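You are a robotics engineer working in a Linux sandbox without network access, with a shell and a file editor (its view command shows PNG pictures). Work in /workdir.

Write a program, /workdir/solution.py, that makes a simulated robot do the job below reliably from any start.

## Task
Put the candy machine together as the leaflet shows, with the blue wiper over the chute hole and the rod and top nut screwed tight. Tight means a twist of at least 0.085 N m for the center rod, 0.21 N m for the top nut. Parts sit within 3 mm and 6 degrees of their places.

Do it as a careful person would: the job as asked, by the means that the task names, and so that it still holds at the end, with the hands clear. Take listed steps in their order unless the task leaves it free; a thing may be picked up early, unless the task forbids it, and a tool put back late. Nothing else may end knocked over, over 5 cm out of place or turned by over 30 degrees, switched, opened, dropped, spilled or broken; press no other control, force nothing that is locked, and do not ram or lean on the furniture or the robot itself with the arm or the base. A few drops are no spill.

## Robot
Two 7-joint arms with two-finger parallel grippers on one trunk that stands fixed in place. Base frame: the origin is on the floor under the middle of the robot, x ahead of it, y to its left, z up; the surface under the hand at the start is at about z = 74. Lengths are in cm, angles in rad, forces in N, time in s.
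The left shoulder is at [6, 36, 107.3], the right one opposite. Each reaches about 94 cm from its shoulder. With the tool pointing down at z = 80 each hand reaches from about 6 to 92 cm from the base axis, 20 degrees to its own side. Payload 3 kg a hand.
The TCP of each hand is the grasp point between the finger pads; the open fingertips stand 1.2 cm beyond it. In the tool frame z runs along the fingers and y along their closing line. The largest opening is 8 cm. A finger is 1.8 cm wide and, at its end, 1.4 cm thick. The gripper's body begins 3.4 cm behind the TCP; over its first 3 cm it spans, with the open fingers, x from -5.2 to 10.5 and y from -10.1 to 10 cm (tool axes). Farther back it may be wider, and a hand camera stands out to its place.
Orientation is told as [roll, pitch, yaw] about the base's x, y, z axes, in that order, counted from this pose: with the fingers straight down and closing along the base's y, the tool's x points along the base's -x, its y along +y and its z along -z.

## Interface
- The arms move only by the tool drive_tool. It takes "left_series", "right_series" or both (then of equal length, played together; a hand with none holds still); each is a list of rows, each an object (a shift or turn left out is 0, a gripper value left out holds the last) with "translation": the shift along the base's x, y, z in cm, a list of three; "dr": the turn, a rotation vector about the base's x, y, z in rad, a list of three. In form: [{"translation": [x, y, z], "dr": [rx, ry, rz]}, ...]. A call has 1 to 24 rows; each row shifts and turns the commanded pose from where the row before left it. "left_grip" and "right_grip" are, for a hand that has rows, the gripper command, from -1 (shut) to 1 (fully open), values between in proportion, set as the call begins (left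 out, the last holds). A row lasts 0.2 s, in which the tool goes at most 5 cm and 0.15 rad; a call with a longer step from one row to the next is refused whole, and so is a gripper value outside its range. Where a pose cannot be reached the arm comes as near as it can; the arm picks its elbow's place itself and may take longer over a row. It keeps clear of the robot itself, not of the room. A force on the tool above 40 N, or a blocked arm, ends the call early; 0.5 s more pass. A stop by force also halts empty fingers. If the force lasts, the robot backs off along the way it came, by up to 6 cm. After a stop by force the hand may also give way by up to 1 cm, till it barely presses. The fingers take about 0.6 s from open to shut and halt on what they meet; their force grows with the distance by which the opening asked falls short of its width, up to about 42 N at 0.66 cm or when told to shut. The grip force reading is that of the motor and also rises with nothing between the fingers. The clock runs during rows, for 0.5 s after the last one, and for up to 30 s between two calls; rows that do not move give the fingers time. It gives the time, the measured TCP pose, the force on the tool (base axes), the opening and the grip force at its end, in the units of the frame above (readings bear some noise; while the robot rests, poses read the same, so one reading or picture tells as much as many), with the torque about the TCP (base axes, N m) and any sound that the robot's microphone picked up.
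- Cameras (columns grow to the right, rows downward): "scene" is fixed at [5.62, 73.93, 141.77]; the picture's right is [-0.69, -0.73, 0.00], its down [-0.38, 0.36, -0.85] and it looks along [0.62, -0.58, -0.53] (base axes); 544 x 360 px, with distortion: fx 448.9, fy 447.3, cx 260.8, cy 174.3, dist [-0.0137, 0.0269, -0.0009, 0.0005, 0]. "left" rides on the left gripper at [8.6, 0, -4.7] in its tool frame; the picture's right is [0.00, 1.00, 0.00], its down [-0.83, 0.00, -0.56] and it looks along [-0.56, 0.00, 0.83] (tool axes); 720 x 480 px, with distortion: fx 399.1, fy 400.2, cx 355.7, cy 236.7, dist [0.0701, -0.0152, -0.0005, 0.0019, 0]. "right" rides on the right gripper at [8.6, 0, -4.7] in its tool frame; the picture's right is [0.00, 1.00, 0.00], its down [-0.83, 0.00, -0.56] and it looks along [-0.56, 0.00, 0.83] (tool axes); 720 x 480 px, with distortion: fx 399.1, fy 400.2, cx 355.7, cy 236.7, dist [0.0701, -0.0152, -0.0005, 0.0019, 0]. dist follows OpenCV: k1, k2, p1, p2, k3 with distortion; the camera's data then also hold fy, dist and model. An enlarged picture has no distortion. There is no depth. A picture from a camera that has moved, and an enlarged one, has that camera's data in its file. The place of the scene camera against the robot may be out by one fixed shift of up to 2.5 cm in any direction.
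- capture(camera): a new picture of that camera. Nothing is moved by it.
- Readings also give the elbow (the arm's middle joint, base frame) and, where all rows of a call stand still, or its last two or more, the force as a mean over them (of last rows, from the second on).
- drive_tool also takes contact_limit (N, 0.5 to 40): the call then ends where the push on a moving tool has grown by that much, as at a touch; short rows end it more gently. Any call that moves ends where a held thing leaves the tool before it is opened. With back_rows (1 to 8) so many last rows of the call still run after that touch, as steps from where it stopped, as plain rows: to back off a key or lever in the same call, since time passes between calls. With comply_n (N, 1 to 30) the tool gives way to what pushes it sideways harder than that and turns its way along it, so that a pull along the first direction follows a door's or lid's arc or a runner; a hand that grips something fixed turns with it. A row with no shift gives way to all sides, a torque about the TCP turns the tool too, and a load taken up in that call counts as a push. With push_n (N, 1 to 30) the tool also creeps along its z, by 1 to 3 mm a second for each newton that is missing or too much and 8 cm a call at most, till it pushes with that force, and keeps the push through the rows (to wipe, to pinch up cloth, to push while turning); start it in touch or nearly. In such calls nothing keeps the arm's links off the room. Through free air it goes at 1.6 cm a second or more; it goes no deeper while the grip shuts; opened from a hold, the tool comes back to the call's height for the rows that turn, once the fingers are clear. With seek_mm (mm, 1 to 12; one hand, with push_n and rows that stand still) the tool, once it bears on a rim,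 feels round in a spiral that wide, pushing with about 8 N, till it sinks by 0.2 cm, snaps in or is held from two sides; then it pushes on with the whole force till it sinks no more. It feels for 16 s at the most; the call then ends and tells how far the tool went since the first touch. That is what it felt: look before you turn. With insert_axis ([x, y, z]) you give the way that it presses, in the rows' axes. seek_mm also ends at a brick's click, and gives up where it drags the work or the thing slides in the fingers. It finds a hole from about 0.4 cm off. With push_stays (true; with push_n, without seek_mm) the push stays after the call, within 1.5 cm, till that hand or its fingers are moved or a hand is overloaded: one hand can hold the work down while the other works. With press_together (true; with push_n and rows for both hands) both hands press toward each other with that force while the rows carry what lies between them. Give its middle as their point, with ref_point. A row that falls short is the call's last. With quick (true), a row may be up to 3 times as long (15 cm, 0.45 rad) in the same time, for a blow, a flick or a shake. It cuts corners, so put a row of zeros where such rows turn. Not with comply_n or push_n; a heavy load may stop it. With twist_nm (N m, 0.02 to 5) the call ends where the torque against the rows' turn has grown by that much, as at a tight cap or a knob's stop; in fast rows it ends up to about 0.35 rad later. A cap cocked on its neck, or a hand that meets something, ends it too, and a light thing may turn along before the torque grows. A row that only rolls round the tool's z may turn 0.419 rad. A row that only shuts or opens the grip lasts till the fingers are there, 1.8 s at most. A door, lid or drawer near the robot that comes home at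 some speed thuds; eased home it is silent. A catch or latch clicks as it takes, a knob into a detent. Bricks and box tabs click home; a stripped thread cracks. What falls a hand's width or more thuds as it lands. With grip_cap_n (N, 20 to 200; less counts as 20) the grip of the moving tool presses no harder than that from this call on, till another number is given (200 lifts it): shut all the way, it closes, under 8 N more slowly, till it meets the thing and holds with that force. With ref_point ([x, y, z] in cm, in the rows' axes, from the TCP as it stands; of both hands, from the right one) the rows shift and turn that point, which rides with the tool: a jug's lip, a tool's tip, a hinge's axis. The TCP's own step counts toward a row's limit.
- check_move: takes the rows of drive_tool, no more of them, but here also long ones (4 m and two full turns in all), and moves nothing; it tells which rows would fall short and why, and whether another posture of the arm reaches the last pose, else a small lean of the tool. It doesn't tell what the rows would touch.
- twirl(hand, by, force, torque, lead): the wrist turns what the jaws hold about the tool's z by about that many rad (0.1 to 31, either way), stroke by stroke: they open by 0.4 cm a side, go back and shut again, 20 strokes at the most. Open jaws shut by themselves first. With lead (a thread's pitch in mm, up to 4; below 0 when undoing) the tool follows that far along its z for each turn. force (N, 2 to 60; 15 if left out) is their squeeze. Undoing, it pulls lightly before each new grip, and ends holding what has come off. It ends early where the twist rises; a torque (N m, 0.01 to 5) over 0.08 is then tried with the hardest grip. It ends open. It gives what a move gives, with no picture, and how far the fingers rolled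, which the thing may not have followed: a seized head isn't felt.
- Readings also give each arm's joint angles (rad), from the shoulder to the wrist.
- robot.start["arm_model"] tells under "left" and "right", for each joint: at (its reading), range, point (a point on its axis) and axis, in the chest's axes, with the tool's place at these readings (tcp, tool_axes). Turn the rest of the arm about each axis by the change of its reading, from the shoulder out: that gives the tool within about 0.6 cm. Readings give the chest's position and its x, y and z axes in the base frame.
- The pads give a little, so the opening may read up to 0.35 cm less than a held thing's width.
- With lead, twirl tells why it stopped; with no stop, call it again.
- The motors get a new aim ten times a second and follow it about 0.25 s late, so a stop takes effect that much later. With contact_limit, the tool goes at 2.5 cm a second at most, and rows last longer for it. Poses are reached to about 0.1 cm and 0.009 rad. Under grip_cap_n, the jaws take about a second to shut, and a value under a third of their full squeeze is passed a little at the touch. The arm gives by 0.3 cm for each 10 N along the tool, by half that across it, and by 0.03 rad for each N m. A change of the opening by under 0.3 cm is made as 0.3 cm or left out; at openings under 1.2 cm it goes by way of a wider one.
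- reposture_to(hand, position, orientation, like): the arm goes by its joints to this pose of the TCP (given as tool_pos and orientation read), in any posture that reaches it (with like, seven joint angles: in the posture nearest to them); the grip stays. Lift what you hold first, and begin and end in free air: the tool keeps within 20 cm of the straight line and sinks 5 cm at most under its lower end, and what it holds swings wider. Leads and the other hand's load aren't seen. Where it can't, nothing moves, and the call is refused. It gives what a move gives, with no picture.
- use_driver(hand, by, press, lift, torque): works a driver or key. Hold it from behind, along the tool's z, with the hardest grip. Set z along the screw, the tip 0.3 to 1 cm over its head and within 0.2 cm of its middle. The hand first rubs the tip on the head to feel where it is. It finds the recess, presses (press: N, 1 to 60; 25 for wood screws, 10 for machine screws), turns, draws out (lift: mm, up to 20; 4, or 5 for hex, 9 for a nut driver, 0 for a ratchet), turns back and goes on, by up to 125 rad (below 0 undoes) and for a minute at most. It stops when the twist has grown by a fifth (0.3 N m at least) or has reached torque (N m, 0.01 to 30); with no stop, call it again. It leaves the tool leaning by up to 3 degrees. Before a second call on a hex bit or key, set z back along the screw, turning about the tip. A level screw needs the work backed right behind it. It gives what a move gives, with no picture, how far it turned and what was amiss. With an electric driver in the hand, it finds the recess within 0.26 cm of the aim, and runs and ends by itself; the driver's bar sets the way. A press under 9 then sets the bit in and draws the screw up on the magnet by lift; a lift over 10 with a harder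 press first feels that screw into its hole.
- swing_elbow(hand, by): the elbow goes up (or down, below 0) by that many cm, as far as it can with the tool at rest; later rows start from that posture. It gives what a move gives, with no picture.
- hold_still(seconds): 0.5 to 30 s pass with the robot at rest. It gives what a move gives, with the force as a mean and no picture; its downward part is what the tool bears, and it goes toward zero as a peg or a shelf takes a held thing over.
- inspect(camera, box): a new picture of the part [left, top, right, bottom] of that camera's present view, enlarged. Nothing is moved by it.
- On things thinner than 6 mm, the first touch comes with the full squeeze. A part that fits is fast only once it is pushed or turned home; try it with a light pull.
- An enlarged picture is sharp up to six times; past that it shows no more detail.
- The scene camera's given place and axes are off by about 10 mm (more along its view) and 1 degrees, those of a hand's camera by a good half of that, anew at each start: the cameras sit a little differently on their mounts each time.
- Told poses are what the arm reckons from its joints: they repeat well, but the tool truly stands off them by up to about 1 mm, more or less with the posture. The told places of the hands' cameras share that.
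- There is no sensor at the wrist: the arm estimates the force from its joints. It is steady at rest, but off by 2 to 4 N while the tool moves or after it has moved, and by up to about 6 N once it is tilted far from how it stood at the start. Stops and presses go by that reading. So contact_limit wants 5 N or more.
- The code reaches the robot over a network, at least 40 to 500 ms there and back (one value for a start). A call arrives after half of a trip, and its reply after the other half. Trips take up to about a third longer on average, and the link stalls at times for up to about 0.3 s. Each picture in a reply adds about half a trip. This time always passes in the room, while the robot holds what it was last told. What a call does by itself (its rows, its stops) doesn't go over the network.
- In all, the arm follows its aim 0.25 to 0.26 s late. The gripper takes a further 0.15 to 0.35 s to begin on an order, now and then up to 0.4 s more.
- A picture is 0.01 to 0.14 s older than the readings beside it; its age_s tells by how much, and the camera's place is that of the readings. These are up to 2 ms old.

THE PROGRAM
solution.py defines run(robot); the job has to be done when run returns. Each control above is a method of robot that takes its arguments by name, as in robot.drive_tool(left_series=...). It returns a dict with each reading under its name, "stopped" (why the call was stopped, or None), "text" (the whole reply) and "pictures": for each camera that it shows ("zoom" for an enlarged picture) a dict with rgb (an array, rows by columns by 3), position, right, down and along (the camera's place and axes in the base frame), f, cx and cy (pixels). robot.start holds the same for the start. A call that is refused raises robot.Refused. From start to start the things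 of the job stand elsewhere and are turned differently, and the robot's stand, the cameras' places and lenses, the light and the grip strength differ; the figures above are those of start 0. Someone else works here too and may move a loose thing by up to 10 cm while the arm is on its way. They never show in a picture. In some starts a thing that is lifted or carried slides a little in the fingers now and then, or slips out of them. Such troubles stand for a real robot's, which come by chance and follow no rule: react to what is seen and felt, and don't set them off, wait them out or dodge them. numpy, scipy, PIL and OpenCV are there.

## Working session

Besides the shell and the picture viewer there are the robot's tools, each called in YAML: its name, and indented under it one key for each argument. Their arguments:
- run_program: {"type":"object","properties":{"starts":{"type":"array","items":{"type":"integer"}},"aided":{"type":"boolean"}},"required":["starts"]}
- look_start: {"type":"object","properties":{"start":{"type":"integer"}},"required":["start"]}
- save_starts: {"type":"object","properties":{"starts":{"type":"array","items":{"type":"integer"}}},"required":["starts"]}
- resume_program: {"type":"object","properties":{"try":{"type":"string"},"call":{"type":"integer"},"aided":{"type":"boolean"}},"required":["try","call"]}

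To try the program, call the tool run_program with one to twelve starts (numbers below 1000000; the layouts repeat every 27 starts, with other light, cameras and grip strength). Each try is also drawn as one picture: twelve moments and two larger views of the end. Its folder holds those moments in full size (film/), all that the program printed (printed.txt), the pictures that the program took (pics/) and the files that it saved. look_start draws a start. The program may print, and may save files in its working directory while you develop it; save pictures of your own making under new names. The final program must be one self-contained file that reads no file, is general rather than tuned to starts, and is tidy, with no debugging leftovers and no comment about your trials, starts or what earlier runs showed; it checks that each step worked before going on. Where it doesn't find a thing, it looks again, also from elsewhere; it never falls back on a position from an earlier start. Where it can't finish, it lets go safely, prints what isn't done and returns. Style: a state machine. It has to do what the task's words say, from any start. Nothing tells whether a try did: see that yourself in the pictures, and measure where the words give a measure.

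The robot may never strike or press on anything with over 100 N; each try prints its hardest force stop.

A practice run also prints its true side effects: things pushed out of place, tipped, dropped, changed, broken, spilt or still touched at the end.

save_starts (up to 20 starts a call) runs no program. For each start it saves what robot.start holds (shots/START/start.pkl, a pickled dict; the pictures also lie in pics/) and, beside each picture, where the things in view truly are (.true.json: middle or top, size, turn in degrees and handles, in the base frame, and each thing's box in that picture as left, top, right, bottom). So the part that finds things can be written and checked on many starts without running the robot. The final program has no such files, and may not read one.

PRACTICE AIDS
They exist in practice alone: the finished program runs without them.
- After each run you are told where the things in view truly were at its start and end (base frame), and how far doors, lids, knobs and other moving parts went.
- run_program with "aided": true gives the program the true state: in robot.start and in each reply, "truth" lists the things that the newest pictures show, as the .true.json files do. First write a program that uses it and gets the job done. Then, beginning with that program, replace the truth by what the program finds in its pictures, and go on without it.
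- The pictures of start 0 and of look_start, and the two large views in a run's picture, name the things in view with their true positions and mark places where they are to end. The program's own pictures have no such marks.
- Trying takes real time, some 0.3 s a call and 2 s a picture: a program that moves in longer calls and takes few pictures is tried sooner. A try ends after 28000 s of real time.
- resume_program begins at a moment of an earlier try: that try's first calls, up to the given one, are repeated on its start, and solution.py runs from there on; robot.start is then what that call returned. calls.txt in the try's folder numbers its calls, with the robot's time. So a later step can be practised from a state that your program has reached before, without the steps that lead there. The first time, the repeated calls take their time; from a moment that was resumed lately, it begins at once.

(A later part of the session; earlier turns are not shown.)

```bash
cd /workdir && cat src/f_plan.py
```

```text
# ---------------------------------------------------------------- planning

YAWS = rad(np.arange(0, 360, 15))
PITCHES = rad([-50, -40, -35, -30, -20, -10, 0, 10, 20, 30, 40, 50, 57])
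STANDOFF = 6.0
RELEASE = 1.2
PINCH = 0.75
STROKE_STEP = 0.14

Option = namedtuple('Option', 'cost hand tool detail', defaults=[None])


def ranked(options):
    return sorted((option for option in options if np.isfinite(option.cost)), key=lambda option: option.cost)


def penalty(value, least, enough):
    """Nothing from enough on, 1 at least, and endless below that."""
    return np.where(value < least, np.inf, (np.maximum(enough - value, 0) / (enough - least)) ** 2)


def backed_off(tools, distance=STANDOFF):
    return tools @ lift(-distance)


def arm_cost(hand, poses, leeway=0.0):
    """Grows near the arm's limits, and as the wrist straightens, which makes the elbow wander."""
    return penalty(hand.ease(poses), 0.8 - leeway, 3.5) + (np.maximum(0.6 - hand.posture(poses)[1], 0) / 0.2) ** 2


def lane_cost(hand, room, tools, heights=(), without=None, floor=BOARD_Z, leeway=0.0):
    """The cost of tool poses that are come to along the fingers, and are also raised by the heights."""
    lane = np.array([*(backed_off(tools, share * STANDOFF) for share in (0, 0.5, 1)),
                     *(shifted(tools, height * UP) for height in heights)])
    cost = arm_cost(hand, lane, leeway).max(0)
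    fair = np.isfinite(cost)
    cost[fair] += 2 * penalty(room.clearance(lane[:, fair], HAND_BODY, without, floor).min(0), 0.4 - leeway, 1.8)
    return cost


def opening_for(grip):
    return min(grip.width + grip.play, WIDEST)


def finger_room(room, part, grip, tools):
    """How far the open fingers stay from the ground and from other things, and the hand's body from the part."""
    ground = np.clip(part.lowest() - room.table, 0, BOARD_Z)
    fingers = room.clearance(tools, finger_points(opening_for(grip)), part, ground - 0.2)
    return np.minimum(fingers, distance_to(part.solids(), carried(tools, HAND_BODY)))


def edge_room(part, grip, tools):
    """How far fingers that reach in from below stay from those edges of a part which stand out beyond the grip."""
    edges = part.shape.points[norm(part.shape.points[:, :2], axis=1) > grip.width / 2 + 0.3]
    if not grip.below or not len(edges):
        return np.full(len(tools), AMPLE)
    return distance_to(finger_solids(np.eye(4), grip.width + 0.6), carried(inverse(tools) @ part.pose, edges[::2]))


def pick_cost(hand, room, part, grip, tools):
    cost = lane_cost(hand, room, tools, (1.5,), part) + 0.1 * abs(hand.posture(tools)[2])
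    fair = np.isfinite(cost)
    cost[fair] += penalty(finger_room(room, part, grip, tools[fair]), 0.25, 0.5)
    return cost


def place_cost(hand, room, part, holds, leeway=0.0):
    """The cost of tool poses, given in the part's frame, with the part in its seat."""
    tools = room.machine @ part.seat @ holds
    rise = part.stops[0] - part.seat[2, 3] if part.on_post() else 1.0
    slant = np.arccos(-(tools @ NOMINAL_MOUNT)[..., 2, 2])
    cost = lane_cost(hand, room, tools, (rise / 2, rise), part, 0.0, leeway) + (np.maximum(slant - rad(40), 0) / rad(30)) ** 2
    if not part.on_post():
        lane = np.array([backed_off(tools, distance) for distance in (0, 1.5, 3)])
        cost += 2 * penalty(room.clearance(lane, finger_points(part.grip.width + RELEASE), part, 0.0).min(0), 0.4 - leeway, 1.2)
    return cost


def seatings(part):
    """The turns about its axis at which a part may be seated, as indices into YAWS."""
    return np.arange(0, len(YAWS), len(YAWS) // (part.turns or len(YAWS)))


def misfit(part, yaws):
    """Endless where the fingers would not close on the flats of a six-sided hub."""
    return np.where((part.turns == 6) & (abs(wrap(yaws, np.pi / 3)) > 0.01), np.inf, 0.0)


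def usual_holds(hand, room, part, higher=0.0):
    """Tool poses in a part's frame for each of YAWS and PITCHES, with their costs at the seat and in themselves."""
    holds = np.array([[tool_pose(UP * (part.grip.z + higher), yaw, pitch) for pitch in PITCHES] for yaw in YAWS])
    seated = place_cost(hand, room, part, holds)
    return (holds, np.min([np.roll(seated, -k, 0) for k in seatings(part)], 0),
            (PITCHES / rad(30)) ** 2 + 3 * higher + misfit(part, YAWS)[:, None])


def plan_grasps(hands, room, part):
    """Grasps that suit both where the part lies and its seat, best first."""
    grasps = []
    for hand, higher in itertools.product(hands, (0.0, 0.3, 0.6)):
        if higher and (part.grip.z > 3 or any(grasp.cost < 3 * higher for grasp in grasps)):
            continue
        holds, seated, awkward = usual_holds(hand, room, part, higher)
        fair = np.isfinite(seated + awkward)
        tools = part.pose @ holds[fair]
        costs = (seated + awkward)[fair] + pick_cost(hand, room, part, part.grip, tools)
        grasps += [Option(cost, hand, tool) for cost, tool in zip(costs, tools)]
    return ranked(grasps)


def plan_any_grasps(hands, room, part, grip):
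    """Grasps that only have to get a part out from where it lies, best first.

    A grasp is told by its yaw, pitch and roll and its shift from the usual place.
    The likeliest ones are varied a few times over, to find a way into a tight spot.
    """
    core = part.pose @ lift(grip.z) @ (OVERTURN if grip.below else np.eye(4)) @ lift(-PINCH)
    steepest = min(0.7 + lean_of(core), 1.7)
    sideways = 2.2 if part.lying and grip.below else 0.5
    low, high = np.array([[-7, -steepest, -0.35, -sideways, -0.45, 0], [7, steepest, 0.35, sideways, 0.45, 0.6]])
    narrow = (opening_for(grip) - grip.width - 0.5) / 1.3
    low, high = (limit * [1, 1, max(narrow, 0.2), 1, narrow, 1] for limit in (low, high))
    chance, grasps = np.random.default_rng(0), []
    for hand in hands:
        ways = chance.uniform(low, high, (2400, 6))
        ways[:800, 2:] = 0
        for width in (0.3, 0.2, 0.1, 0.05):
            if part.turns == 6 and (any(grip.aside) or not grip.below):
                ways[:, 0] -= wrap(ways[:, 0], np.pi / 3)
            tools = core @ np.array([tool_pose(turn(UP * yaw) @ grip.aside, yaw, pitch) @ pose(rotation=turn([roll, 0, 0]))
                                     @ pose((x, y, -PINCH - higher)) for yaw, pitch, roll, x, y, higher in ways])
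            awkward = ((ways[:, 1:] / [0.9, 0.2, 0.8 * sideways, 0.5, 0.4]) ** 2).sum(1) + (np.arccos(-tools[:, 2, 2]) / 0.6) ** 2
            _, pitch, roll, x, _, higher = abs(ways.T)
            bite = np.minimum(0.3 + 0.6 * abs(np.cos(pitch)) - higher - grip.width / 2 * roll, 0.8 - x * abs(np.cos(pitch)))
            lane = np.array([tools, backed_off(tools)])
            margin = np.min([hand.ease(lane).min(0) - 0.8, room.clearance(lane, HAND_BODY, part).min(0) - 0.4, 4 * bite,
                             4 * (finger_room(room, part, grip, tools) - 0.25), 30 * (edge_room(part, grip, tools) - 0.17)], 0)
            best = np.argsort(0.03 * awkward - np.minimum(margin, 1))[:30]
            costs = awkward[best] + pick_cost(hand, room, part, grip, tools[best]) + penalty(bite[best], 0, 0.3)
            grasps += [Option(cost, hand, tools[i]) for cost, i in zip(costs, best) if margin[i] >= 0]
            ways = np.clip(np.repeat(ways[best], 20, 0) + width * chance.normal(size=(600, 6)) * np.minimum(high, 1), low, high)
    return ranked(grasps)


def plan_takeovers(giver, taker, room):
    """The taker's poses in the frame of the giver's load that keep the hands apart, best first."""
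    part, held = giver.load, inverse(giver.hold)
    holds, seated, costs = usual_holds(taker, room, part)
    if not part.turns:
        holds = spin(wrap(bearing(held[:3, 1]), YAWS[1])) @ holds
    if room.due(part):
        costs = costs + np.minimum(seated, 12)
    lane = np.array([backed_off(holds, distance) for distance in (0, 1, 2.5, STANDOFF)])
    body = carried(lane, HAND_BODY)
    fingers = carried(lane, np.r_[finger_points(part.grip.width), finger_points(opening_for(part.grip))])
    bodies_apart = np.min([distance_to(body_solids(held), body), distance_to(body_solids(held), fingers),
                           distance_to(finger_solids(held, giver.width), body)], (0, 1))
    fingers_apart = distance_to(finger_solids(held, giver.width) + finger_solids(held, giver.width + RELEASE), fingers).min(0)
    costs = costs + 2 * penalty(bodies_apart, 0.8, 2.5) + 2 * penalty(fingers_apart, 0.2, 0.6)
    return ranked(Option(cost, taker, hold) for cost, hold in zip(costs.ravel(), holds.reshape(-1, 4, 4)))


def plan_meetings(giver, taker, room):
    """Tool poses at which the giver offers its load in front of the trunk, best first; the detail is the taker's."""
    def cost_for(hand, tools):
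        return lane_cost(hand, room, tools, floor=4.0) + 0.2 * abs(hand.posture(tools)[2]) + 3 * tools[:, 0, 2] ** 2

    towards = bearing(taker.shoulder - giver.shoulder)
    places = np.array([pose((giver.shoulder + taker.shoulder) / 2 + [ahead, 0, -3], turn_onto(UP, heading(towards + slew)))
                       @ spin(roll) for ahead in (50, 44) for slew in rad([0, -15, 15]) for roll in YAWS])
    offers = places @ inverse(giver.hold)
    offered, meetings = cost_for(giver, offers), []
    for takeover in plan_takeovers(giver, taker, room)[:16]:
        takes = places @ takeover.tool
        costs = takeover.cost + offered + cost_for(taker, takes)
        meetings += [Option(cost, giver, offer, take) for cost, offer, take in zip(costs, offers, takes)]
    return ranked(meetings)


def plan_rests(hand, room, spots):
    """Tool poses that put the load on free spots, as nearly upright as can be, best first. Each spot comes with a cost."""
    part, later = hand.load, room.before(hand.load)
    closing, points = unit(inverse(hand.hold)[:3, 1] * [1, 1, 0]), part.points()
    for tip in sorted(YAWS, key=lambda tip: 6 * abs(np.sin(tip)) + abs(wrap(tip))):
        stances = np.array([spin(yaw) @ pose(rotation=turn(tip * closing)) @ pose(-part.shape.middle) for yaw in YAWS])
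        stances = shifted(stances, (BOARD_Z - apply(stances[0], points)[:, 2].min()) * UP)
        rests = []
        for cost, spot in spots:
            places = shifted(stances, spot)
            tools = hand.tool_for(places)
            costs = cost + lane_cost(hand, later, tools, (3,)) + lane_cost(hand, room, tools, (3,))
            room_round = np.minimum(later.clearance(shifted(places, AMPLE * UP), points, floor=-AMPLE),
                                    room.clearance(places, points, floor=-AMPLE))
            costs[room_round < AMPLE] = np.inf
            rests.append(Option(costs.min(), hand, tools[costs.argmin()]))
        if ranked(rests):
            return ranked(rests)
    return []


def plan_seatings(hand, room):
    """The turns at which a hand can seat its load, best first, as seats in the machine's frame."""
    part = hand.load
    turnings = np.array([spin(yaw) for yaw in YAWS[seatings(part)]])
    costs = place_cost(hand, room, part, turnings @ inverse(hand.hold), leeway=0.35)
    return ranked(Option(cost, hand, None, seat) for cost, seat in zip(costs, part.seat @ turnings))


def plan_strokes(hands, room, part):
    """Grasps from which a part on the post can be turned clockwise, best first; the detail is by how many steps."""
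    strokes = []
    yaws = -np.arange(0, 4 * np.pi, STROKE_STEP)
    axis = pose(apply(part.pose, part.grip.z * UP))
    for hand, pitch in itertools.product(hands, rad([0, -8, -16, -24])):
        tools = axis @ np.array([tool_pose((0, 0, 0), yaw, pitch) for yaw in yaws])
        costs = lane_cost(hand, room, tools, without=part)
        for steps in (24, 18, 13, 9):
            worst = np.lib.stride_tricks.sliding_window_view(costs, steps + 1).max(1)
            strokes.append(Option(worst.min() + (pitch / rad(12)) ** 2 + 48 / steps, hand, tools[worst.argmin()], steps))
    return ranked(strokes)


def plan_route(hand, room, target):
    """Corners of a way to the target that keeps clear of everything, or None."""
    start, points = hand.pose, hand.points()
    ends = np.array([start, target])
    lowest = carried(ends, points)[..., 2].min(1)
    far = norm((target - start)[:2, 3]) > 15
    raised = ends[:, 2, 3] + np.maximum(room.table + room.headroom(hand.load) - lowest, 0) * far
    end_clearance, end_ease = room.clearance(ends, points), hand.ease(ends)
    for rise, pull in sorted(itertools.product((0, 3, 6, 10, 14, 19, 25, 32), (0, 5, 11, 20)),
                             key=lambda way: way[0] + 1.5 * way[1]):
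        heights = np.maximum(raised, raised.min() + rise)
        inward = (hand.shoulder - ends[:, :3, 3]) * [1, 1, 0]
        inward = unit(inward) * np.clip(norm(inward, axis=1, keepdims=True) - HOME_REACH, 0, pull)
        corners = [start, *shifted(ends, inward + (heights - ends[:, 2, 3])[:, None] * UP), target]
        path = np.array([T for a, b in itertools.pairwise(corners) for T in hand.way(a, b, 1.5, 0.15)])
        gone = norm((path[:, None, :3, 3] - ends[:, :3, 3]) * [1, 1, 0.1], axis=-1)
        if (hand.ease(path) < min(0.8, end_ease.min() - 0.1)).any():
            continue
        wanted = np.minimum((end_clearance - 0.25 + 0.15 * gone).min(1), 2.0)
        if (room.clearance(path, points) >= wanted).all():
            return corners[1:]
    return None


def plan_views(hands, room, point, distance, slant, unlike=(), part=None):
    """Tool poses whose camera looks at a point, best first; for a part, with nothing in the way.

    slant is the wanted angle of the sight from straight down; unlike holds camera
    places that the new one should differ from.
    """
    slants = rad(np.arange(0, 71, 10))
    found = []
    for further, hand in itertools.product((0, 6, 14), hands):
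        if further and any(view.cost < further / 4 for view in found):
            continue
        tools = np.array([[tool_pose((0, 0, 0), yaw, CAMERA_SLANT - s) for s in slants] for yaw in YAWS])
        cameras = tools @ hand.mount
        back = -cameras[..., :3, 2]
        tools = shifted(tools, point + (distance + further) * back - cameras[..., :3, 3])
        cost = 2 * arm_cost(hand, tools) + ((slants - slant) / rad(20)) ** 2 + further / 4
        cost += 0.25 * abs(hand.posture(tools)[2] - hand.posture(hand.pose)[2])
        cost += 0.01 * norm(tools[..., :3, 3] - hand.pose[:3, 3], axis=-1)
        for eye in unlike:
            cost += 6 * penalty(norm(back - unit(eye - point), axis=-1), 0, 0.7)
        fair = np.isfinite(cost)
        tools, back, cost = tools[fair], back[fair], cost[fair]
        cost += penalty(room.clearance(tools, hand.points(), floor=CARRY_Z - 2), 1.8, 3.0)
        if part is not None:
            sight = point + back[:, None] * np.linspace(3, distance, 14)[:, None]
            cost += 12 * penalty(distance_to(room.solids(part), sight), -2.5, 2.5)
        found += [Option(c, hand, tool) for c, tool in zip(cost, tools)]
    return ranked(found)
```

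```bash
cd /workdir && cat src/h_crew.py src/i_work.py
```

```text
# ---------------------------------------------------------------- moving and looking about

TABLE_GUESS = 74.0
PLAINEST = ('globe', 'lid', 'dish', 'wheel', 'wiper', 'gear', 'rod', 'nut')


class Crew:
    """Both hands in the room: takes them from place to place and lets them look."""

    def __init__(self, robot):
        self.robot = robot
        self.hands = [Hand(robot, 'left'), Hand(robot, 'right')]
        self.room = Room(np.concatenate([apply(self.home(hand), HAND_BODY) for hand in self.hands]))
        self.overview = []

    def other(self, hand):
        return self.hands[hand is self.hands[0]]

    def empty_first(self):
        return sorted(self.hands, key=lambda hand: hand.load is not None)

    def home(self, hand, yaw=rad(25)):
        return tool_pose(hand.shoulder + [HOME_REACH, -2 * hand.outward, 8], -hand.outward * yaw, 0.1)

    def park(self, hand):
        if norm((hand.pose - self.home(hand))[:3, 3]) > 1 and not self.go(hand, self.home(hand)):
            raise NoWay(f'no way leads the {hand.side} hand home')

    def go(self, hand, target):
        """Takes a hand to a pose by a free way; tells whether there was one."""
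        corners = [target] if self.room.machine is None else plan_route(hand, self.room.with_hand(self.other(hand)), target)
        if corners is None or not hand.can_follow(corners):
            return False
        stopped = hand.follow(corners)
        if stopped:
            raise Trouble(f'the {hand.side} hand was stopped on its way: {stopped}')
        hand.settle(target)
        return True

    def go_to_best(self, options):
        """Goes to the first of the planned tool poses that can be reached, with the other hand out of the way."""
        for option in options[:12]:
            self.park(self.other(option.hand))
            if self.go(option.hand, option.tool):
                return option
        raise NoWay('no way leads to the next place')

    def face(self, point, distance, slant, unlike=(), part=None):
        """Brings a camera to look at a point, and gives its hand."""
        return self.go_to_best(plan_views(self.hands, self.room, point, distance, slant, unlike, part)).hand

    def look_at_machine(self, hand, point, size):
        """An enlarged view round a point of the machine's frame, with the parts and the load that may hide it."""
        load = [(hand.load.shape, hand.held_pose())] if hand.load else []
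        return hand.look(apply(self.room.machine, point), size, self.room.screens()[1:] + load)

    def put_machine(self, T):
        self.room.put_machine(levelled(T))
        if not self.overview:
            self.room.put_table(T)

    def find_machine(self):
        """Looks for the base where it last stood, then all round."""
        known = self.room.machine
        if known is not None and self.measure_machine(known):
            return
        for yaw, hand in itertools.product(rad([25, -15, 60, -50]), self.hands):
            if self.go(hand, self.home(hand, yaw)):
                if any(self.measure_machine(guess) for guess in machine_guesses(hand.look(), TABLE_GUESS)):
                    return
        raise Trouble('the base is nowhere to be seen')

    def measure_machine(self, guess):
        """Looks closely at what may be the base; tells whether it was."""
        room, known = self.room, self.room.machine
        if known is None:
            self.put_machine(guess)
        hand = self.face(apply(guess, [2, 0, 6]), 42, rad(30))
        places = machine_guesses(hand.look(), TABLE_GUESS)
        places += [pose(place[:3, 3], guess[:3, :3]) for place in places]
        fits, views = [], []
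        for place in [*places, guess] if known is None else [guess, *places]:
            self.put_machine(place)
            views.append(self.look_at_machine(hand, [2, 0, 6], 24))
            fits.append(search(MACHINE, place, views[-1:], (2, 2, 2 if known is None else 0.3, 0.02, 0.02, 0.2), 8000, grain=1.5))
            if fits[-1].support > 0.55:
                break
        fit, view = max(zip(fits, views), key=lambda pair: pair[0].support)
        if fit.support > 0.35:
            self.put_machine(fit.pose)
            hand = self.face(apply(fit.pose, [2, 0, 7]), 34 if room.part('rod').placed else 24, rad(30), [view.eye])
            fit = refine(MACHINE, room.machine, [view, self.look_at_machine(hand, [2, 0, 7], 20)], (0.5, 0.3, 0.15, 0.08),
                         (2, 2, 2, 0.002, 0.002, 0.2))
        if fit.support > 0.42:
            self.put_machine(fit.pose)
        elif known is None:
            room.machine = None
        else:
            self.put_machine(known)
        return fit.support > 0.42

    def wide_view(self, point, unlike=()):
        return self.face(point, 38, rad(20), unlike).look(screens=self.room.screens()[:1])

    def sweep(self, sides=(38, 15, -15, -38), ahead=3.0):
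        """Wide views of the table at these places beside the machine."""
        return [self.wide_view(apply(self.room.frame, [ahead, side, 0])) for side in sides]

    def survey(self):
        """Finds the leaflet, the table's bounds and, as far as they show, the parts."""
        room = self.room
        views = self.sweep()
        fit = search(leaflet_shape(), room.frame @ pose([-10.5, 0, 0]), views, (2, 15, 0.1, 0.002, 0.002, 0.1), 8000,
                     grain=2.5, axes=room.frame[:3, :3])
        if fit.support > 0.45:
            room.put_leaflet(levelled(shifted(fit.pose, (room.table - fit.pose[2, 3]) * UP)), LEAFLET_HALF + 0.3)
        room.bounds = table_bounds(room, views)
        self.overview = views
        self.find_parts(room.parts, views)
        if room.part('rod').pose is not None:
            room.extras = [drum(room.part('rod').pose, 0.4, 0, 1.5)]

    def close_views(self, part, point, margin=3.5):
        """Enlarged views of a place from two sides."""
        views = []
        for _ in range(2):
            hand = self.face(point, 22 + part.size(), rad(30), [view.eye for view in views], part)
            views.append(hand.look(point, part.size() + margin, self.room.screens(part)))
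        return views

    def find_near(self, part, sighting, fallen):
        """Looks closely at a sighting; tells whether it was the part."""
        middle = np.minimum(sighting.point, [np.inf, np.inf, self.room.table + sighting.ground + part.shape.middle[2] + 0.5])
        try:
            views = self.close_views(part, middle, 3.5 + np.ptp(sighting.patch.marks, 0)[2])
        except NoWay:
            return False
        fit = recognise(self.room, part, sighting, views, fallen)
        inside_another = distance_to(self.room.solids(part), apply(fit.pose, [part.shape.middle])) < -0.8
        return not inside_another and part.note(fit)

    def find_part(self, part, wide_views, fallen=False):
        found = sightings(self.room, wide_views, part, part.patch)
        if fallen and part.lying:
            found = sorted(found + sightings(self.room, wide_views, part, part.lying), key=lambda each: -each.score)
        return any(self.find_near(part, sighting, fallen) for sighting in found)

    def find_parts(self, parts, wide_views, fallen=False):
        """Looks for parts, the plainest first, and gives those that were not found."""
        return [part for part in sorted(parts, key=lambda part: PLAINEST.index(part.name))
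                if not self.find_part(part, wide_views, fallen)]

    def find_at_seat(self, part):
        middle = apply(self.room.machine @ part.seat, part.shape.middle + 1.5 * UP)
        return part.note(recognise_at_seat(self.room, part, self.close_views(part, middle, 7)))

    def views_round(self, point):
        first = self.wide_view(point)
        return [first, self.wide_view(point, [first.eye])]

    def find_on_machine(self, part):
        views = self.views_round(apply(self.room.machine, part.seat[:3, 3]))
        sighting = sighting_on_machine(self.room, views, part)
        return sighting.score > 0.1 and self.find_near(part, sighting, fallen=True)

    def find_again(self, part):
        """Looks for a part where it was, round there, all over the table, on the machine and then from other places.

        Other parts that are seen to have left their places are looked for along with it.
        """
        room, missing = self.room, [part]
        rounds = [(self.sweep, lambda: self.find_on_machine(part)),
                  (lambda: self.sweep((-45, -25, 0, 25, 45), -12), lambda: self.find_at_seat(part))]
        if part.pose is not None:
            if norm((part.pose - room.machine @ part.seat)[:2, 3]) < 9 and (self.find_at_seat(part) or self.find_on_machine(part)):
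                return
            last = last_sighting(part)
            rounds.insert(0, (lambda: self.views_round(last.point * [1, 1, 0] + room.table * UP),
                              lambda: self.find_near(part, last, fallen=True)))
        for look_round, look_closely in rounds:
            views = look_round()
            strayed = [other for other in room.parts if other is not part and has_strayed(room, views, other)
                       and not self.find_near(other, last_sighting(other), fallen=False)]
            for other in strayed:
                other.pose = None
            missing = self.find_parts(missing + strayed, views, fallen=True)
            if part in missing and look_closely():
                missing.remove(part)
            if not missing:
                return
        if part in missing:
            raise Lost(f'the {part.name} is nowhere to be seen')


# ---------------------------------------------------------------- handling the parts

TOUCH = 7.0
TWIST_DOUBT = 0.05
TWIST_SPARE = 0.15
SPARE_TRAVEL = 0.3


class Worker(Crew):
    """Picks parts up, fits them and screws them down."""

    def reach_round(self, part, grip, grasps):
        """Brings open fingers round a part by the best grasp that can be reached, and gives that grasp."""
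        if not grasps:
            raise Trouble(f'no grasp suits the {part.name}')
        for hand in self.hands:
            if any(grasp.hand is hand for grasp in grasps[:12]):
                hand.set_width(opening_for(grip))
        grasp = self.go_to_best([grasp._replace(tool=backed_off(grasp.tool)) for grasp in grasps])
        hand, tool = grasp.hand, backed_off(grasp.tool, -STANDOFF)
        views = [hand.look(part.middle(), part.size() + 2, self.room.screens(part))]
        fit = unless_better(refine(part.shape, part.pose, views, spread=(0.1, 0.1, 0.05, 0.02, 0.02, 0.05)),
                            search(part.shape, part.pose, views, (0.5, 0.5, 0.05, 0.02, 0.02, 0.05), 1500, grain=0.6), 0.1)
        if fit.support < 0.5:
            raise Trouble(f'the {part.name} is no longer where it was')
        tool[:3, 3] = apply(fit.pose @ inverse(part.pose), tool[:3, 3])
        part.pose = fit.pose
        if hand.glide(tool, np.zeros(3), contact_limit=TOUCH) and norm((hand.measured - tool)[:3, 3]) > 0.5:
            raise Trouble(f'the hand touched something on its way to the {part.name}')
        return grasp

    def clasp(self, hand, part, grip):
        hand.opening = hand.width
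        hand.set_width(0, grip_cap_n=grip.force)
        if abs(hand.width - grip.width + 0.1) > 0.4:
            raise Trouble(f'the fingers missed the {part.name}')

    def pick(self, part, grip, grasps):
        hand = self.reach_round(part, grip, grasps).hand
        self.clasp(hand, part, grip)
        hand.take(part, part.pose)
        self.lift_clear(hand)
        self.sight_load(hand)
        return hand

    def lift_clear(self, hand):
        """Lifts the load off the table, or off the post if it is round that."""
        part = hand.load
        if self.room.over_well(hand.held_pose()):
            hand.shift(max(self.room.table + part.stops[0] - hand.held_pose()[2, 3], 0) * UP, 0.5, contact_limit=15)
        else:
            hand.shift((2.5 if part.name == 'rod' else 1.5) * UP, 0.3, contact_limit=15)
            ends = np.array([shifted(backed_off(hand.pose, 3), UP), shifted(hand.pose, 4 * UP)])
            margins = np.minimum(self.room.clearance(ends, hand.points()), hand.ease(ends)).clip(max=1.5)
            hand.move(ends[margins.argmax()], 1.0)

    def sight_load(self, hand):
        """Finds how the part sits in the fingers, and tells how far it has slid; only a clear picture counts for that."""
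        part, held, axes = hand.load, hand.held_pose(), hand.measured[:3, :3]
        views = [hand.look(apply(held, part.shape.middle), part.size() + 1.5, self.room.screens())]
        fit = refine(part.shape, held, views, (0.12, 0.08, 0.05), (0.1, 0.04, 0.1, 0.005, 0.01, 0.015), axes)
        fit = unless_better(fit, search(part.shape, held, views, (0.4, 0.04, 0.4, 0.02, 0.15, 0.05), 1500, grain=0.5, axes=axes))
        if fit.support < 0.7:
            fit = unless_better(fit, search(part.shape, held, views, (1.2, 0.2, 1.2, 0.3, 0.5, 0.2), 12000, grain=0.7, axes=axes))
        if fit.support < 0.45:
            raise Trouble(f'the {part.name} is not in the fingers as it should be')
        hand.hold = inverse(hand.measured) @ fit.pose
        return norm(apply(fit.pose, part.points()) - apply(held, part.points()), axis=1).max()

    def sight_machine(self, hand, part):
        """Measures the machine anew round a part's close fit from where the hand is, so that the camera's errors cancel."""
        room = self.room
        views = [self.look_at_machine(hand, [2, 0, 7], 20),
                 self.look_at_machine(hand, [part.seat[0, 3], 0, part.gate - 0.7], 2 * part.shape.radius + 3)]
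        shapes = [MACHINE, FITTED_ROD if part.gate > POST_Z else MACHINE]
        rough = search(MACHINE, room.machine, views[:1], (1.5, 1.5, 0.05, 0.002, 0.002, 0.15), 4000)
        stayed, slid, swivelled = (refine(shapes, T, views, (0.3, 0.15, 0.08, 0.05), (0.3, 0.3, 0.1, 0.002, 0.002, 0.02))
                                   for T in (room.machine, pose(rough.pose[:3, 3], room.machine[:3, :3]), rough.pose))
        fit = unless_better(unless_better(stayed, slid), swivelled, 0.1)
        if fit.support < 0.4:
            raise Trouble('the base is no longer where it was')
        room.put_machine(levelled(fit.pose, part.gate))

    def tool_over(self, hand, seat, height):
        """The tool's pose with its load at a height over a seat; beside the post it comes in along the fingers."""
        part = hand.load
        upright = height if part.on_post() else min(height, part.gate + 0.3)
        tool = hand.tool_for(self.room.machine @ lift(upright - seat[2, 3]) @ seat)
        return backed_off(tool, (height - upright) / max(-tool[2, 2], 0.5))

    def carry(self, hand):
        """Takes the load over its seat, and gives the seat as turned for that."""
        return self.go_to_best([seating._replace(tool=self.tool_over(hand, seating.detail, hand.load.stops[0]))
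                                for seating in plan_seatings(hand, self.room)]).detail

    def aim(self, hand, seat, height):
        """Holds the load at a height over its seat and measures both."""
        if hand.move(self.tool_over(hand, seat, height), 0.5, contact_limit=TOUCH):
            raise Trouble(f'the {hand.load.name} touched something over its seat')
        self.sight_load(hand)
        self.sight_machine(hand, hand.load)

    def lower(self, hand, seat):
        """Lowers the load into its seat, or onto its thread; tells whether it got there."""
        part = hand.load
        end = seat[2, 3] + (part.thread.length if part.thread else 0)

        def gap():
            return hand.held_pose()[2, 3] - self.room.table - end

        stopped = hand.glide(self.tool_over(hand, seat, part.gate + 0.3), hand.hold[:3, 3], contact_limit=TOUCH)
        if stopped and gap() > part.gate - end + 0.4:
            return False
        stopped = stopped or hand.shift(-min(0.7, gap() - 0.1) * UP, 0.1, contact_limit=TOUCH)
        for _ in range(3):
            if not stopped and gap() > 0.4:
                stopped = hand.shift(-(gap() - 0.2) * UP, 0.3, contact_limit=TOUCH)
            if not stopped:
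                hand.shift(-(gap() + 0.6) * UP, 0.05, contact_limit=TOUCH)
            slid = gap() > 0.2 and self.sight_load(hand) > 0.25
            before = gap()
            if before < 0.2 or slid:
                break
            hand.feel_in()
            stopped = None
            if gap() > before - 0.15:
                return gap() < (0.38 if part.thread else 0.2)
        return gap() < 0.2

    def let_go(self, hand):
        hand.release()
        hand.set_width(hand.width + min(RELEASE, 0.65 * (hand.opening - hand.width)))
        hand.back_off(STANDOFF)

    def pass_over(self, giver, meetings):
        """Hands a load that is held from below to the other hand, and gives that hand."""
        taker, part = self.other(giver), giver.load
        taker.set_width(opening_for(part.grip))
        self.park(giver)
        meeting = self.go_to_best(meetings)
        planned = meeting.tool @ giver.hold
        self.sight_load(giver)
        tool = giver.held_pose() @ inverse(planned) @ meeting.detail
        if not self.go(taker, backed_off(tool)) or taker.glide(tool, np.zeros(3), contact_limit=TOUCH):
            raise Trouble(f'the {taker.side} hand did not get round the {part.name}')
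        self.clasp(taker, part, part.grip)
        place = giver.held_pose()
        self.let_go(giver)
        taker.take(part, place)
        self.sight_load(taker)
        return taker

    def set_down(self, hand):
        """Puts the load on a free spot of the table."""
        part = hand.load
        rests = plan_rests(hand, self.room, plain_spots(self.room, self.overview, part.shape.radius + 1.5))
        self.go_to_best([rest._replace(tool=shifted(rest.tool, 3 * UP)) for rest in rests])
        self.unload(hand)

    def unload(self, hand):
        """Lowers the load till it touches something, and lets go."""
        gap = apply(hand.held_pose(), hand.load.points())[:, 2].min() - self.room.table - BOARD_Z
        if FELL_SHORT == (hand.shift(min(0.4 - gap, 0) * UP, 0.4, contact_limit=TOUCH)
                          or hand.shift(-2.2 * UP, 0.1, contact_limit=TOUCH)):
            raise Trouble(f'the {hand.side} hand cannot reach down to put the {hand.load.name} away')
        self.let_go(hand)

    def stroke(self, hand, part, path, squeeze, **options):
        """Grips a part, turns it along a path and lets go. Gives the twist that letting go took off the wrist."""
        self.clasp(hand, part, part.grip._replace(force=squeeze))
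        hand.drive(path[1:], **options)
        wound, held = hand.torque[2], hand.width > part.grip.width - 0.5
        hand.set_width(part.grip.width + 1.0)
        if not held or norm((hand.measured - path[0])[:3, 3]) > 0.4:
            raise Trouble(f'the {part.name} has moved between the fingers')
        return wound - hand.torque[2]

    def screw(self, part):
        """Turns a part down its thread stroke by stroke, and gives the hand.

        Near the seat, short strokes try the twist that it bears. The pads slip before
        the thread strips or the base turns, so the squeeze grows only as it has to.
        """
        plan = self.reach_round(part, part.grip, plan_strokes(self.hands, self.room, part))
        hand, start, thread = plan.hand, plan.hand.pose, part.thread
        angles = STROKE_STEP * np.arange(plan.detail + 1)
        level = np.array([pose(start[:3, 3], turn(-angle * UP) @ start[:3, :3]) for angle in angles])
        travel = np.clip(self.room.seat_error(part)[1], 0, thread.length)
        lead, turned, squeeze, twists = THREAD_PITCH / (2 * np.pi), 0.0, thread.squeeze, []
        path, near = level, travel < 0.25
        while turned * lead < travel + SPARE_TRAVEL:
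            if near:
                twists = sorted(twists + [self.stroke(hand, part, path[k:k + 2], squeeze) for k in range(4)])
                hand.drive(path[3::-1])
                seated = twists[-2] > 2.3 * TWIST_DOUBT
                part.tight = seated and twists[-1] > thread.twist + TWIST_DOUBT
                squeeze += 5 if seated else 1.5
            if part.tight:
                break
            sunk = np.minimum((turned + angles) * lead, travel)
            self.stroke(hand, part, shifted(level, -sunk[:, None] * UP), squeeze, twist_nm=thread.twist + TWIST_SPARE)
            steps = norm(turn_of(level @ inverse(hand.pose)), axis=1).argmin()
            path = shifted(level, -sunk[steps] * UP)
            hand.drive(path[steps::-1])
            turned += max(angles[steps], 1.5)
            near = turned * lead > travel - 0.05 or steps < plan.detail
        hand.back_off(STANDOFF)
        part.pose = shifted(part.pose, -travel * UP)
        return hand

    def sight_seated(self, hand, part):
        """Measures where a part has ended in the machine."""
        self.sight_machine(hand, part)
        views = [hand.look(part.middle(), part.size() + 2, self.room.screens(part))]
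        fit = unless_better(refine(part.shape, part.pose, views, spread=(0.2, 0.2, 0.3, 0.05, 0.05, 0.1)),
                            search(part.shape, part.pose, views, (0.3, 0.3, 0.6, 0.05, 0.05, 0.1), grain=0.6), 0.03)
        if fit.support < 0.45:
            raise Trouble(f'the {part.name} is not seen in its seat')
        part.pose = fit.pose

    def withdraw(self, hand):
        """Takes a hand away from whatever it was at, with its load if it still has one."""
        hand.pose = hand.measured
        if any(hand.elbow_sticks_out([hand.pose])):
            hand.raise_elbow()
        if hand.load:
            hand.set_width(0)
            self.lift_clear(hand)
        elif (self.room.machine is not None
              and self.room.with_hand(self.other(hand)).clearance(hand.pose[None], hand.points())[0] < AMPLE):
            hand.set_width(min(hand.width + 1.5, WIDEST))
            hand.back_off(STANDOFF, contact_limit=2 * TOUCH)
```

```bash
cd /workdir && cat src/j_job.py; cat tools/sim.py
```

```text
# ---------------------------------------------------------------- the job

TRIES = 10


class State(Enum):
    PREPARE = auto()
    SURVEY = auto()
    CHOOSE = auto()
    LOCATE = auto()
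    FIND = auto()
    BRING_OUT = auto()
    PASS_OVER = auto()
    SET_DOWN = auto()
    PICK = auto()
    FIT = auto()
    SCREW = auto()
    CHECK = auto()
    RECOVER = auto()
    FINISH = auto()
    END = auto()


class Job:
    """The state machine. Each state is a method that does one step, checks it and gives the next state."""

    def __init__(self, robot):
        self.robot = robot
        self.worker = Worker(robot)
        self.room = self.worker.room
        self.part = self.hand = None
        self.failures = Counter()

    def run(self, state=State.PREPARE):
        while state is not State.END:
            try:
                state = getattr(self, state.name.lower())()
            except (Trouble, self.robot.Refused) as trouble:
                print(f'{state.name.lower()}: {trouble}')
                self.failures[self.part] += getattr(trouble, 'tries', 1)
                state = State.RECOVER if self.failures[self.part] <= TRIES else State.FINISH

    def prepare(self):
        worker = self.worker
        for hand in worker.hands:
            hand.move(shifted(hand.pose, max(worker.home(hand)[2, 3] - 2 - hand.pose[2, 3], 0) * UP))
            hand.move(worker.home(hand))
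            if hand.calibrate() < 0.5:
                raise Trouble(f'the {hand.side} camera does not show its fingers')
        return State.SURVEY

    def survey(self):
        self.worker.find_machine()
        self.worker.survey()
        return State.CHOOSE

    def shut_in(self, part):
        """Whether no grasp will suit a part when its turn comes."""
        return (part.pose is not None and self.failures[part] < 2
                and not plan_grasps(self.worker.hands, self.room.before(part), part))

    def can_fit(self):
        """Whether the part that is held can go to its seat as it is."""
        return self.room.due(self.part) and bool(plan_seatings(self.hand, self.room))

    def choose(self):
        waiting = [part for part in self.room.parts if not part.done()]
        if not waiting:
            return State.FINISH
        part = self.part = waiting[0]
        if part.pose is None:
            return State.FIND
        if part.placed:
            return State.SCREW
        if part.name == 'globe':
            for later in filter(self.shut_in, waiting[1:]):
                self.part = later
                return State.BRING_OUT
        return State.PICK

    def locate(self):
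        self.worker.find_machine()
        return State.FIND

    def find(self):
        self.worker.find_again(self.part)
        self.room.judge(self.part)
        return State.CHOOSE

    def bring_out(self):
        """Gets a part out of a place or a pose from which it cannot go straight to its seat."""
        worker, part = self.worker, self.part
        for grip in part.grips():
            grasps = plan_any_grasps(worker.hands, self.room, part, grip)
            if grasps:
                self.hand = worker.pick(part, grip, grasps)
                return State.PASS_OVER if grip.below else State.SET_DOWN
        raise Trouble(f'no grasp suits the {part.name}')

    def pass_over(self):
        meetings = plan_meetings(self.hand, self.worker.other(self.hand), self.room)
        if meetings:
            self.hand = self.worker.pass_over(self.hand, meetings)
        return State.FIT if self.can_fit() else State.SET_DOWN

    def set_down(self):
        self.worker.set_down(self.hand)
        return State.LOCATE

    def pick(self):
        grasps = plan_grasps(self.worker.hands, self.room, self.part)
        if not grasps:
            return State.BRING_OUT
        self.hand = self.worker.pick(self.part, self.part.grip, grasps)
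        return State.FIT

    def fit(self):
        worker, hand, part = self.worker, self.hand, self.part
        seat = worker.carry(hand)
        for height in part.stops:
            worker.aim(hand, seat, height)
        if not worker.lower(hand, seat):
            raise Trouble(f'the {part.name} does not go down into its seat')
        worker.let_go(hand)
        return State.CHECK

    def screw(self):
        self.hand = self.worker.screw(self.part)
        if not self.part.tight:
            raise Trouble(f'the {self.part.name} does not get tight')
        return State.CHECK

    def check(self):
        part, tight = self.part, self.part.tight
        self.worker.sight_seated(self.hand, part)
        self.room.judge(part)
        if not part.placed or tight and not part.tight:
            aside, above, angle = self.room.seat_error(part)
            raise Trouble(f'the {part.name} is {aside:.2f} cm beside its seat, {above:.2f} cm above it '
                          f'and {np.degrees(angle):.0f} degrees off')
        return State.CHOOSE

    def recover(self):
        """Backs off and takes up the step anew. A load gets one more try, and is then put down."""
        worker, part = self.worker, self.part
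        for hand in worker.empty_first():
            worker.withdraw(hand)
        if part is None:
            return State.SURVEY if all(hand.mount is not NOMINAL_MOUNT for hand in worker.hands) else State.PREPARE
        self.hand = next((hand for hand in worker.hands if hand.load), None)
        if self.hand:
            if self.failures[part] % 2 == 0:
                return State.SET_DOWN
            return State.FIT if self.can_fit() else State.PASS_OVER if self.hand.hold[2, 2] > -0.3 else State.SET_DOWN
        part.placed = False
        if part.pose is not None:
            self.room.let_fall(part)
        return State.LOCATE

    def finish(self):
        """Puts down what is still held, takes the hands away and tells what is not done."""
        worker = self.worker
        for step in (worker.withdraw, worker.set_down, worker.withdraw, worker.set_down, worker.unload, worker.park):
            for hand in worker.empty_first():
                try:
                    if hand.load or step in (worker.withdraw, worker.park):
                        step(hand)
                except (Trouble, self.robot.Refused) as trouble:
                    print(f'finish: {trouble}')
        for part in self.room.parts:
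            if not part.done():
                print(f'not done: the {part.name} is not {"screwed tight" if part.placed else "in its place"}')
        return State.END


def run(robot):
    Job(robot).run()
"""offline kinematic sim with faked vision: sim.py layouts [move] [drop] [seed]"""
from dev import *
import types, io, contextlib, os
class Refused(Exception): pass
def fk(m,ch,q):
    T=pose(ch); P=[];A=[]
    for p,a,d in zip(m['P'],m['A'],q-m['at']):
        P.append(apply(T,p)); A.append(T[:3,:3]@a); R=cv2.Rodrigues(a*d)[0]; T=T@pose(p-R@p,R)
    return np.array(P),np.array(A),T@m['T']
class Sim:
    Refused=Refused
    def __init__(s,n,seed,move=0,drop=0):
        s.start=load(f'/workdir/shots/{n}/start.pkl'); s.ch=np.array(s.start['chest position']); s.true=true_room(n); s.rng=np.random.default_rng(seed*100+n)
        s.move,s.drop=move,drop; s.dropped=[]; s.notes=[]; s.t=0; s.emax=-9; s.swings=0; s.state=''; s.held={}; s.turned=Counter(); s.near=99; s.j2=9; s.hh=99
        if n%27 in (2,22): p=s.true.part('nut'); p.pose=p.pose@lift(2.25)@pose(rotation=turn([np.pi,0,0]))
        s.m={};s.q={};s.cmd={};s.w={}
        for k in ('left','right'):
            m=s.m[k]=dict(s.start['arm_model'][k]); m.update(P=np.array(m['point']),A=unit(np.array(m['axis'])),at=np.array(m['at']),T=pose(m['tcp'],Rotation.from_matrix(np.array(m['tool_axes']).T).as_matrix()),R=np.array(m['range']))
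            s.q[k]=np.array(s.start[k+'_joint angles']); s.cmd[k]=s.tool(k); s.w[k]=8.0
        s.start=dict(s.start,**s.reply())
    def tool(s,k): return fk(s.m[k],s.ch,s.q[k])[2]
    def reply(s,stopped=None,mz=0):
        r=dict(stopped=stopped,text='',t=s.t)
        for k in s.q:
            P,A,T=fk(s.m[k],s.ch,s.q[k])
            r.update({k+'_tool_pos':T[:3,3],k+'_orientation':Rotation.from_matrix(T[:3,:3]@DOWN).as_euler('xyz'),k+'_width':s.w[k],k+'_force':[0,0,0],k+'_wrist_torque':[0,0,mz],k+'_joint angles':s.q[k],k+'_elbow':P[3]})
        return r
    def ik(s,k,q,T):
        m=s.m[k]
        for it in range(8):
            P,A,X=fk(m,s.ch,q); e=np.r_[(T-X)[:3,3]/100,turn_of(T@inverse(X))]
            if norm(e)<3e-4: break
            J=np.r_[np.cross(A,X[:3,3]-P).T/100,A.T]; free=np.ones(7)
            for _ in range(2):
                Jf=J*free; d=Jf.T@np.linalg.solve(Jf@Jf.T+1e-4*np.eye(6),e); d*=min(1,0.3/max(abs(d).max(),1e-9))
                bad=(q+d<m['R'][:,0]+.02)|(q+d>m['R'][:,1]-.02)
                if not bad.any(): break
                free[bad]=0
            q=np.clip(q+d,m['R'][:,0]+.02,m['R'][:,1]-.02)
        return q,norm(e[:3])>0.005 or norm(e[3:])>0.04
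    def step(s,T,row): return pose(T[:3,3]+row['translation'],turn(row['dr'])@T[:3,:3])
    def check_move(s,**a):
        k='left' if 'left_series' in a else 'right'; q,T=s.q[k],s.cmd[k]
        for row in a[k+'_series']:
            n=int(max(norm(row['translation'])/4,norm(row['dr'])/.13))+1
            for i in range(n):
                T=s.step(T,{x:np.array(row[x])/n for x in row}); q,short=s.ik(k,q,T)
            if short: s.note('check short'); return dict(text='fall short')
        return dict(text='ok')
    def note(s,x):
        x=f'[{s.state}] {x}'
        if x not in s.notes: s.notes.append(x)
    def hold_still(s,seconds): s.t+=seconds; return s.reply()
    def swing_elbow(s,hand,by):
        k=hand; s.swings+=1; q=s.q[k]; T=s.tool(k); s.t+=1.5
        for _ in range(60):
            P,A,X=fk(s.m[k],s.ch,q); n=np.linalg.svd(np.r_[np.cross(A,X[:3,3]-P).T/100,A.T])[2][-1]
            v=(np.cross(A[:3],P[3]-P[:3])*n[:3,None]).sum(0)
            if abs(v[2])<0.15*norm(v): break
            q=s.ik(k,q+0.03*n*np.sign(v[2]),T)[0]
        s.q[k]=q; s.cmd[k]=s.tool(k); return s.reply()
    def reposture_to(s,hand,like,position,orientation):
        k=hand; s.q[k]=s.ik(k,np.array(like),s.tool(k))[0]; s.cmd[k]=s.tool(k); s.note('reposture'); return s.reply()
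    def ground(s,p,T):
        if p.on_post() and s.true.over_well(T) or not p.on_post() and norm((T-s.true.machine@p.seat)[:2,3])<1:
            return T[2,3]-74-p.seat[2,3]-(max(p.thread.length-s.turned[p.name]*.1/6.283,0) if p.thread else 0)
        return apply(T,p.points())[:,2].min()-74.45
    def drive_tool(s,**a):
        k='left' if 'left_series' in a else 'right'; stopped=None; mz=0; s.t+=0.8
        if k+'_grip' in a:
            w=(a[k+'_grip']+1)*4
            if w>s.w[k]: s.held.pop(k,None); s.w[k]=w
            elif k not in s.held:
                s.w[k]=w; T=s.tool(k)
                for p in s.true.parts:
                    L=apply(inverse(p.pose),T[:3,3])
                    if w==0 and s.job.part and np.hypot(*L[:2])<1.7 and -1.5<L[2]<p.shape.height+1.3 and (not p.placed or p.name==s.job.part.name):
                        s.held[k]=(p,inverse(T)@p.pose); s.w[k]=(p.grip if p.name=='rod' else p.under if p.under and abs(apply(inverse(p.pose),apply(T,.75*UP))[2]-p.under.z-.75)<abs(apply(inverse(p.pose),apply(T,.75*UP))[2]-p.grip.z+.75) else p.grip).width-0.1
        for row in a[k+'_series']:
            if norm(row['translation'])>5 or norm(row['dr'])>0.15: raise Refused('long row')
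            T=s.cmd[k]=s.step(s.cmd[k],row); s.q[k],short=s.ik(k,s.q[k],T); s.t+=0.2
            if short: s.cmd[k]=s.tool(k); s.note('short'); break
            P=fk(s.m[k],s.ch,s.q[k])[0]; e=(P[3]-P[0])[1]*(1 if k=='left' else -1); s.j2=min(s.j2,s.q[k][1])
            ey=apply(inverse(s.true.machine),P[3])[1]
            if k=='right' and e>s.emax: s.emax,s.eat=e,f'{s.state} y={ey:.0f} j={s.q[k].round(1)}'
            if k=='right' and ey>52: s.note(f'ELBOW at wall {apply(inverse(s.true.machine),P[3]).round(-1)}')
            pts=np.r_[HAND_BODY,finger_points(s.w[k])]; p=None
            if k in s.held:
                p,H=s.held[k]
                if p.placed and p.thread and 'SCREW' in s.state:
                    s.turned[p.name]-=row['dr'][2]; mz=0.3*(s.turned[p.name]>37.7)
                    p.pose=shifted(p.pose,-s.ground(p,p.pose)*UP)
                else:
                    p.pose=T@H; g=s.ground(p,p.pose); p.placed=False
                    if g<-0.01 and row['translation'][2]<0 and 'contact_limit' in a:
                        s.cmd[k]=shifted(T,-g*UP); s.q[k]=s.ik(k,s.q[k],s.cmd[k])[0]; p.pose=s.cmd[k]@H; stopped='touch'; p.placed=norm((p.pose-s.true.machine@p.seat)[:2,3])<1; break
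                    if s.drop and 'contact_limit' not in a and g>3 and s.rng.random()<0.035 and p.name in os.environ.get('ONLY',p.name) and p.name not in s.dropped and not s.dropped.append(p.name) and 35<apply(inverse(s.true.machine),T[:3,3])[0]*-1+55:
                        s.drop-=1; s.held.pop(k); s.w[k]=0; s.scatter(p,5,True); stopped='left'; break
            c=s.true.clearance(T[None],pts,p or s.job.part and s.true.part(s.job.part.name),0.0)[0]
            if c<-0.1: s.note(f'HIT {k} {c:.0f}')
            o='left' if k=='right' else 'right'; Po=fk(s.m[o],s.ch,s.q[o]); 
            if 'PASS' in s.state:
                d=distance_to(body_solids(Po[2])+finger_solids(Po[2],s.w[o]),apply(T,pts))
                if d<0.1: s.note(f'HANDS {d:.1f}')
            else:
                line=lambda P,X:np.r_[np.linspace(P[3],P[4],8),np.linspace(P[6],X[:3,3],5),apply(X,[[0,8,-7],[0,-8,-7],[8,0,-6]])]
                d=norm(line(P,T)[:,None]-line(Po[0],Po[2]),axis=-1).min()
                if d<s.hh: s.hh,s.hat=d,f'{s.state} {k} {T[:3,3].round(0)}'
        return s.reply(stopped,mz)
    def scatter(s,p,far,tumble=False):
        old=p.pose
        for i in range(300):
            R=turn(UP*s.rng.uniform(0,6.3))@(old[:3,:3] if not tumble else turn([rad(s.rng.choice(dict(rod=[90,90,83,100],nut=[0,180,131,90,45],gear=[0,120,124,180],lid=[0,180,108],dish=[0,180,20],globe=[0,0,60,90]).get(p.name,[0,20]))),0,0]))
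            T=pose(rotation=R); at=apply(old,p.shape.middle)+s.rng.uniform(0.4,1)*(far+i/30)*heading(s.rng.uniform(0,6.3))
            at=at-apply(T,p.shape.middle); at[2]=74.45-apply(T,p.points())[:,2].min(); T=shifted(T,at)
            L=apply(inverse(s.true.machine),apply(T,p.points()))
            if s.true.clearance(T[None],p.points(),p,-3)[0]>0.3 and L[:,0].max()<21: p.pose=T; s.note(f'{"dropped" if tumble else "moved"} {p.name} to {apply(inverse(s.true.machine),p.middle()).round(0)[:2]} lean {np.degrees(lean_of(T)):.0f}'); return
SIM=[None]
def _truth(shape):
    s=SIM[0]; shape=shape[-1] if isinstance(shape,list) else shape
    if shape is MACHINE or shape is FITTED_ROD: return s.true.machine
    for p,q in zip(s.job.room.parts,s.true.parts):
        if p.shape is shape: return q.pose
    return s.true.machine@pose([-10.5,apply(inverse(s.true.machine),s.true.leaflet[0].corners.mean(0))[1],0])
def refine(shape,T,views,*a,**k):
    X=_truth(shape); return Fit(X,.9) if norm((X-T)[:3,3])<1.5 or getattr(shape,'radius',0)>20 else Fit(T,.2)
search=refine
def sees(v,x):
    c=apply(inverse(v.camera),x); return c[2]>0 and abs(c[0]/c[2])<.85 and -.6<c[1]/c[2]<.45
def machine_guesses(v,z): return [SIM[0].true.machine] if sees(v,apply(SIM[0].true.machine,[0,0,5])) else []
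def table_bounds(*a): return (-31,22,-55,65)
def sightings(room,views,part,patch,*a,**k):
    p=SIM[0].true.part(part.name); x=apply(p.pose,patch.marks[0])
    return [Sighting(1,x,patch)] if any(sees(v,x) for v in views) and abs(x[2]-74-patch.height)<3 else []
def recognise(room,part,sg,views,*a):
    p=SIM[0].true.part(part.name); return Fit(p.pose,.9 if norm((apply(p.pose,sg.patch.marks[0])-sg.point)[:2])<3 else .2)
def recognise_at_seat(room,part,views):
    p=SIM[0].true.part(part.name); return Fit(p.pose,.9 if norm((p.pose-room.machine@p.seat)[:2,3])<1 else .2)
def plain_spots(room,views,r): return [(SIM[0].rng.random(),apply(room.frame,[x,y,0])) for x in range(-3,14,4) for y in range(-45,50,6)]
import dev
for _k in 'refine search machine_guesses table_bounds sightings recognise recognise_at_seat plain_spots'.split(): setattr(dev,_k,globals()[_k])
def _look(h,point=None,size=None,screens=()):
    SIM[0].t+=2; C=h.measured@h.mount; v=types.SimpleNamespace(camera=C,eye=C[:3,3]); v.project=lambda x:x; v.contains=lambda x,m:sees(v,x); return v
Hand.look=_look
def _cal(h): h.mount=NOMINAL_MOUNT.copy(); return 1
Hand.calibrate=_cal
_gtb=Crew.go_to_best
def _go(c,options):
    s=SIM[0]; r=_gtb(c,options)
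    if s.move and sys._getframe(1).f_code.co_name=='reach_round' and 'SCREW' not in s.state and s.rng.random()<0.25:
        s.move-=1; s.scatter(s.true.part(s.job.part.name),10)
    return r
Crew.go_to_best=_go
for _s in State:
    if _s is not State.END:
        def _w(self,fn=getattr(Job,_s.name.lower()),name=_s.name):
            SIM[0].state=f'{name} {self.part.name if self.part else ""}'; SIM[0].seq.append(SIM[0].state); return fn(self)
        setattr(Job,_s.name.lower(),_w)
def one(n,seed=0,move=0,drop=0):
    s=SIM[0]=Sim(n,seed,move,drop); s.seq=[]; s.job=Job(s); out=io.StringIO(); t=time.process_time()
    with contextlib.redirect_stdout(out): s.job.run()
    ok=all(p.done() for p in s.job.room.parts)
    s.notes+=[x for a,x in zip(s.seq[1:],s.seq) if 'RECOVER' in a and not ok or 'RECOVER' in a and not move and not drop]
    lines=[l for l in out.getvalue().split('\n') if l and 'no longer where' not in l and 'slipped' not in l]
    return (f'{n}/{seed} {"ok" if ok else "FAIL"} t={s.t:.0f}+{time.process_time()-t:.0f} e={s.emax:.1f} ({s.eat}) sw={s.swings} j2={s.j2:.2f} hh={s.hh:.0f}{s.hat if s.hh<15 else ""} out={sum("BRING" in x for x in s.seq)}'
        +''.join('\n    '+x for x in (s.notes if not ok or lines else [x for x in s.notes if 'moved' not in x and 'dropped' not in x and 'check short' not in x])[:8]+list(dict.fromkeys(lines))[:5]))
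if __name__=='__main__':
    from multiprocessing import Pool
    ns=list(range(27)) if sys.argv[1]=='all' else [int(x) for x in sys.argv[1].split(',')]
    a=[int(x) for x in sys.argv[2:]]+[0,0,0]
    if os.environ.get('PRE'): exec(os.environ['PRE'],vars(dev))
    def f(n): return one(n,a[2],a[0],a[1])
    with Pool(2) as P:
        for r in P.imap(f,ns): print(r,flush=True)
```

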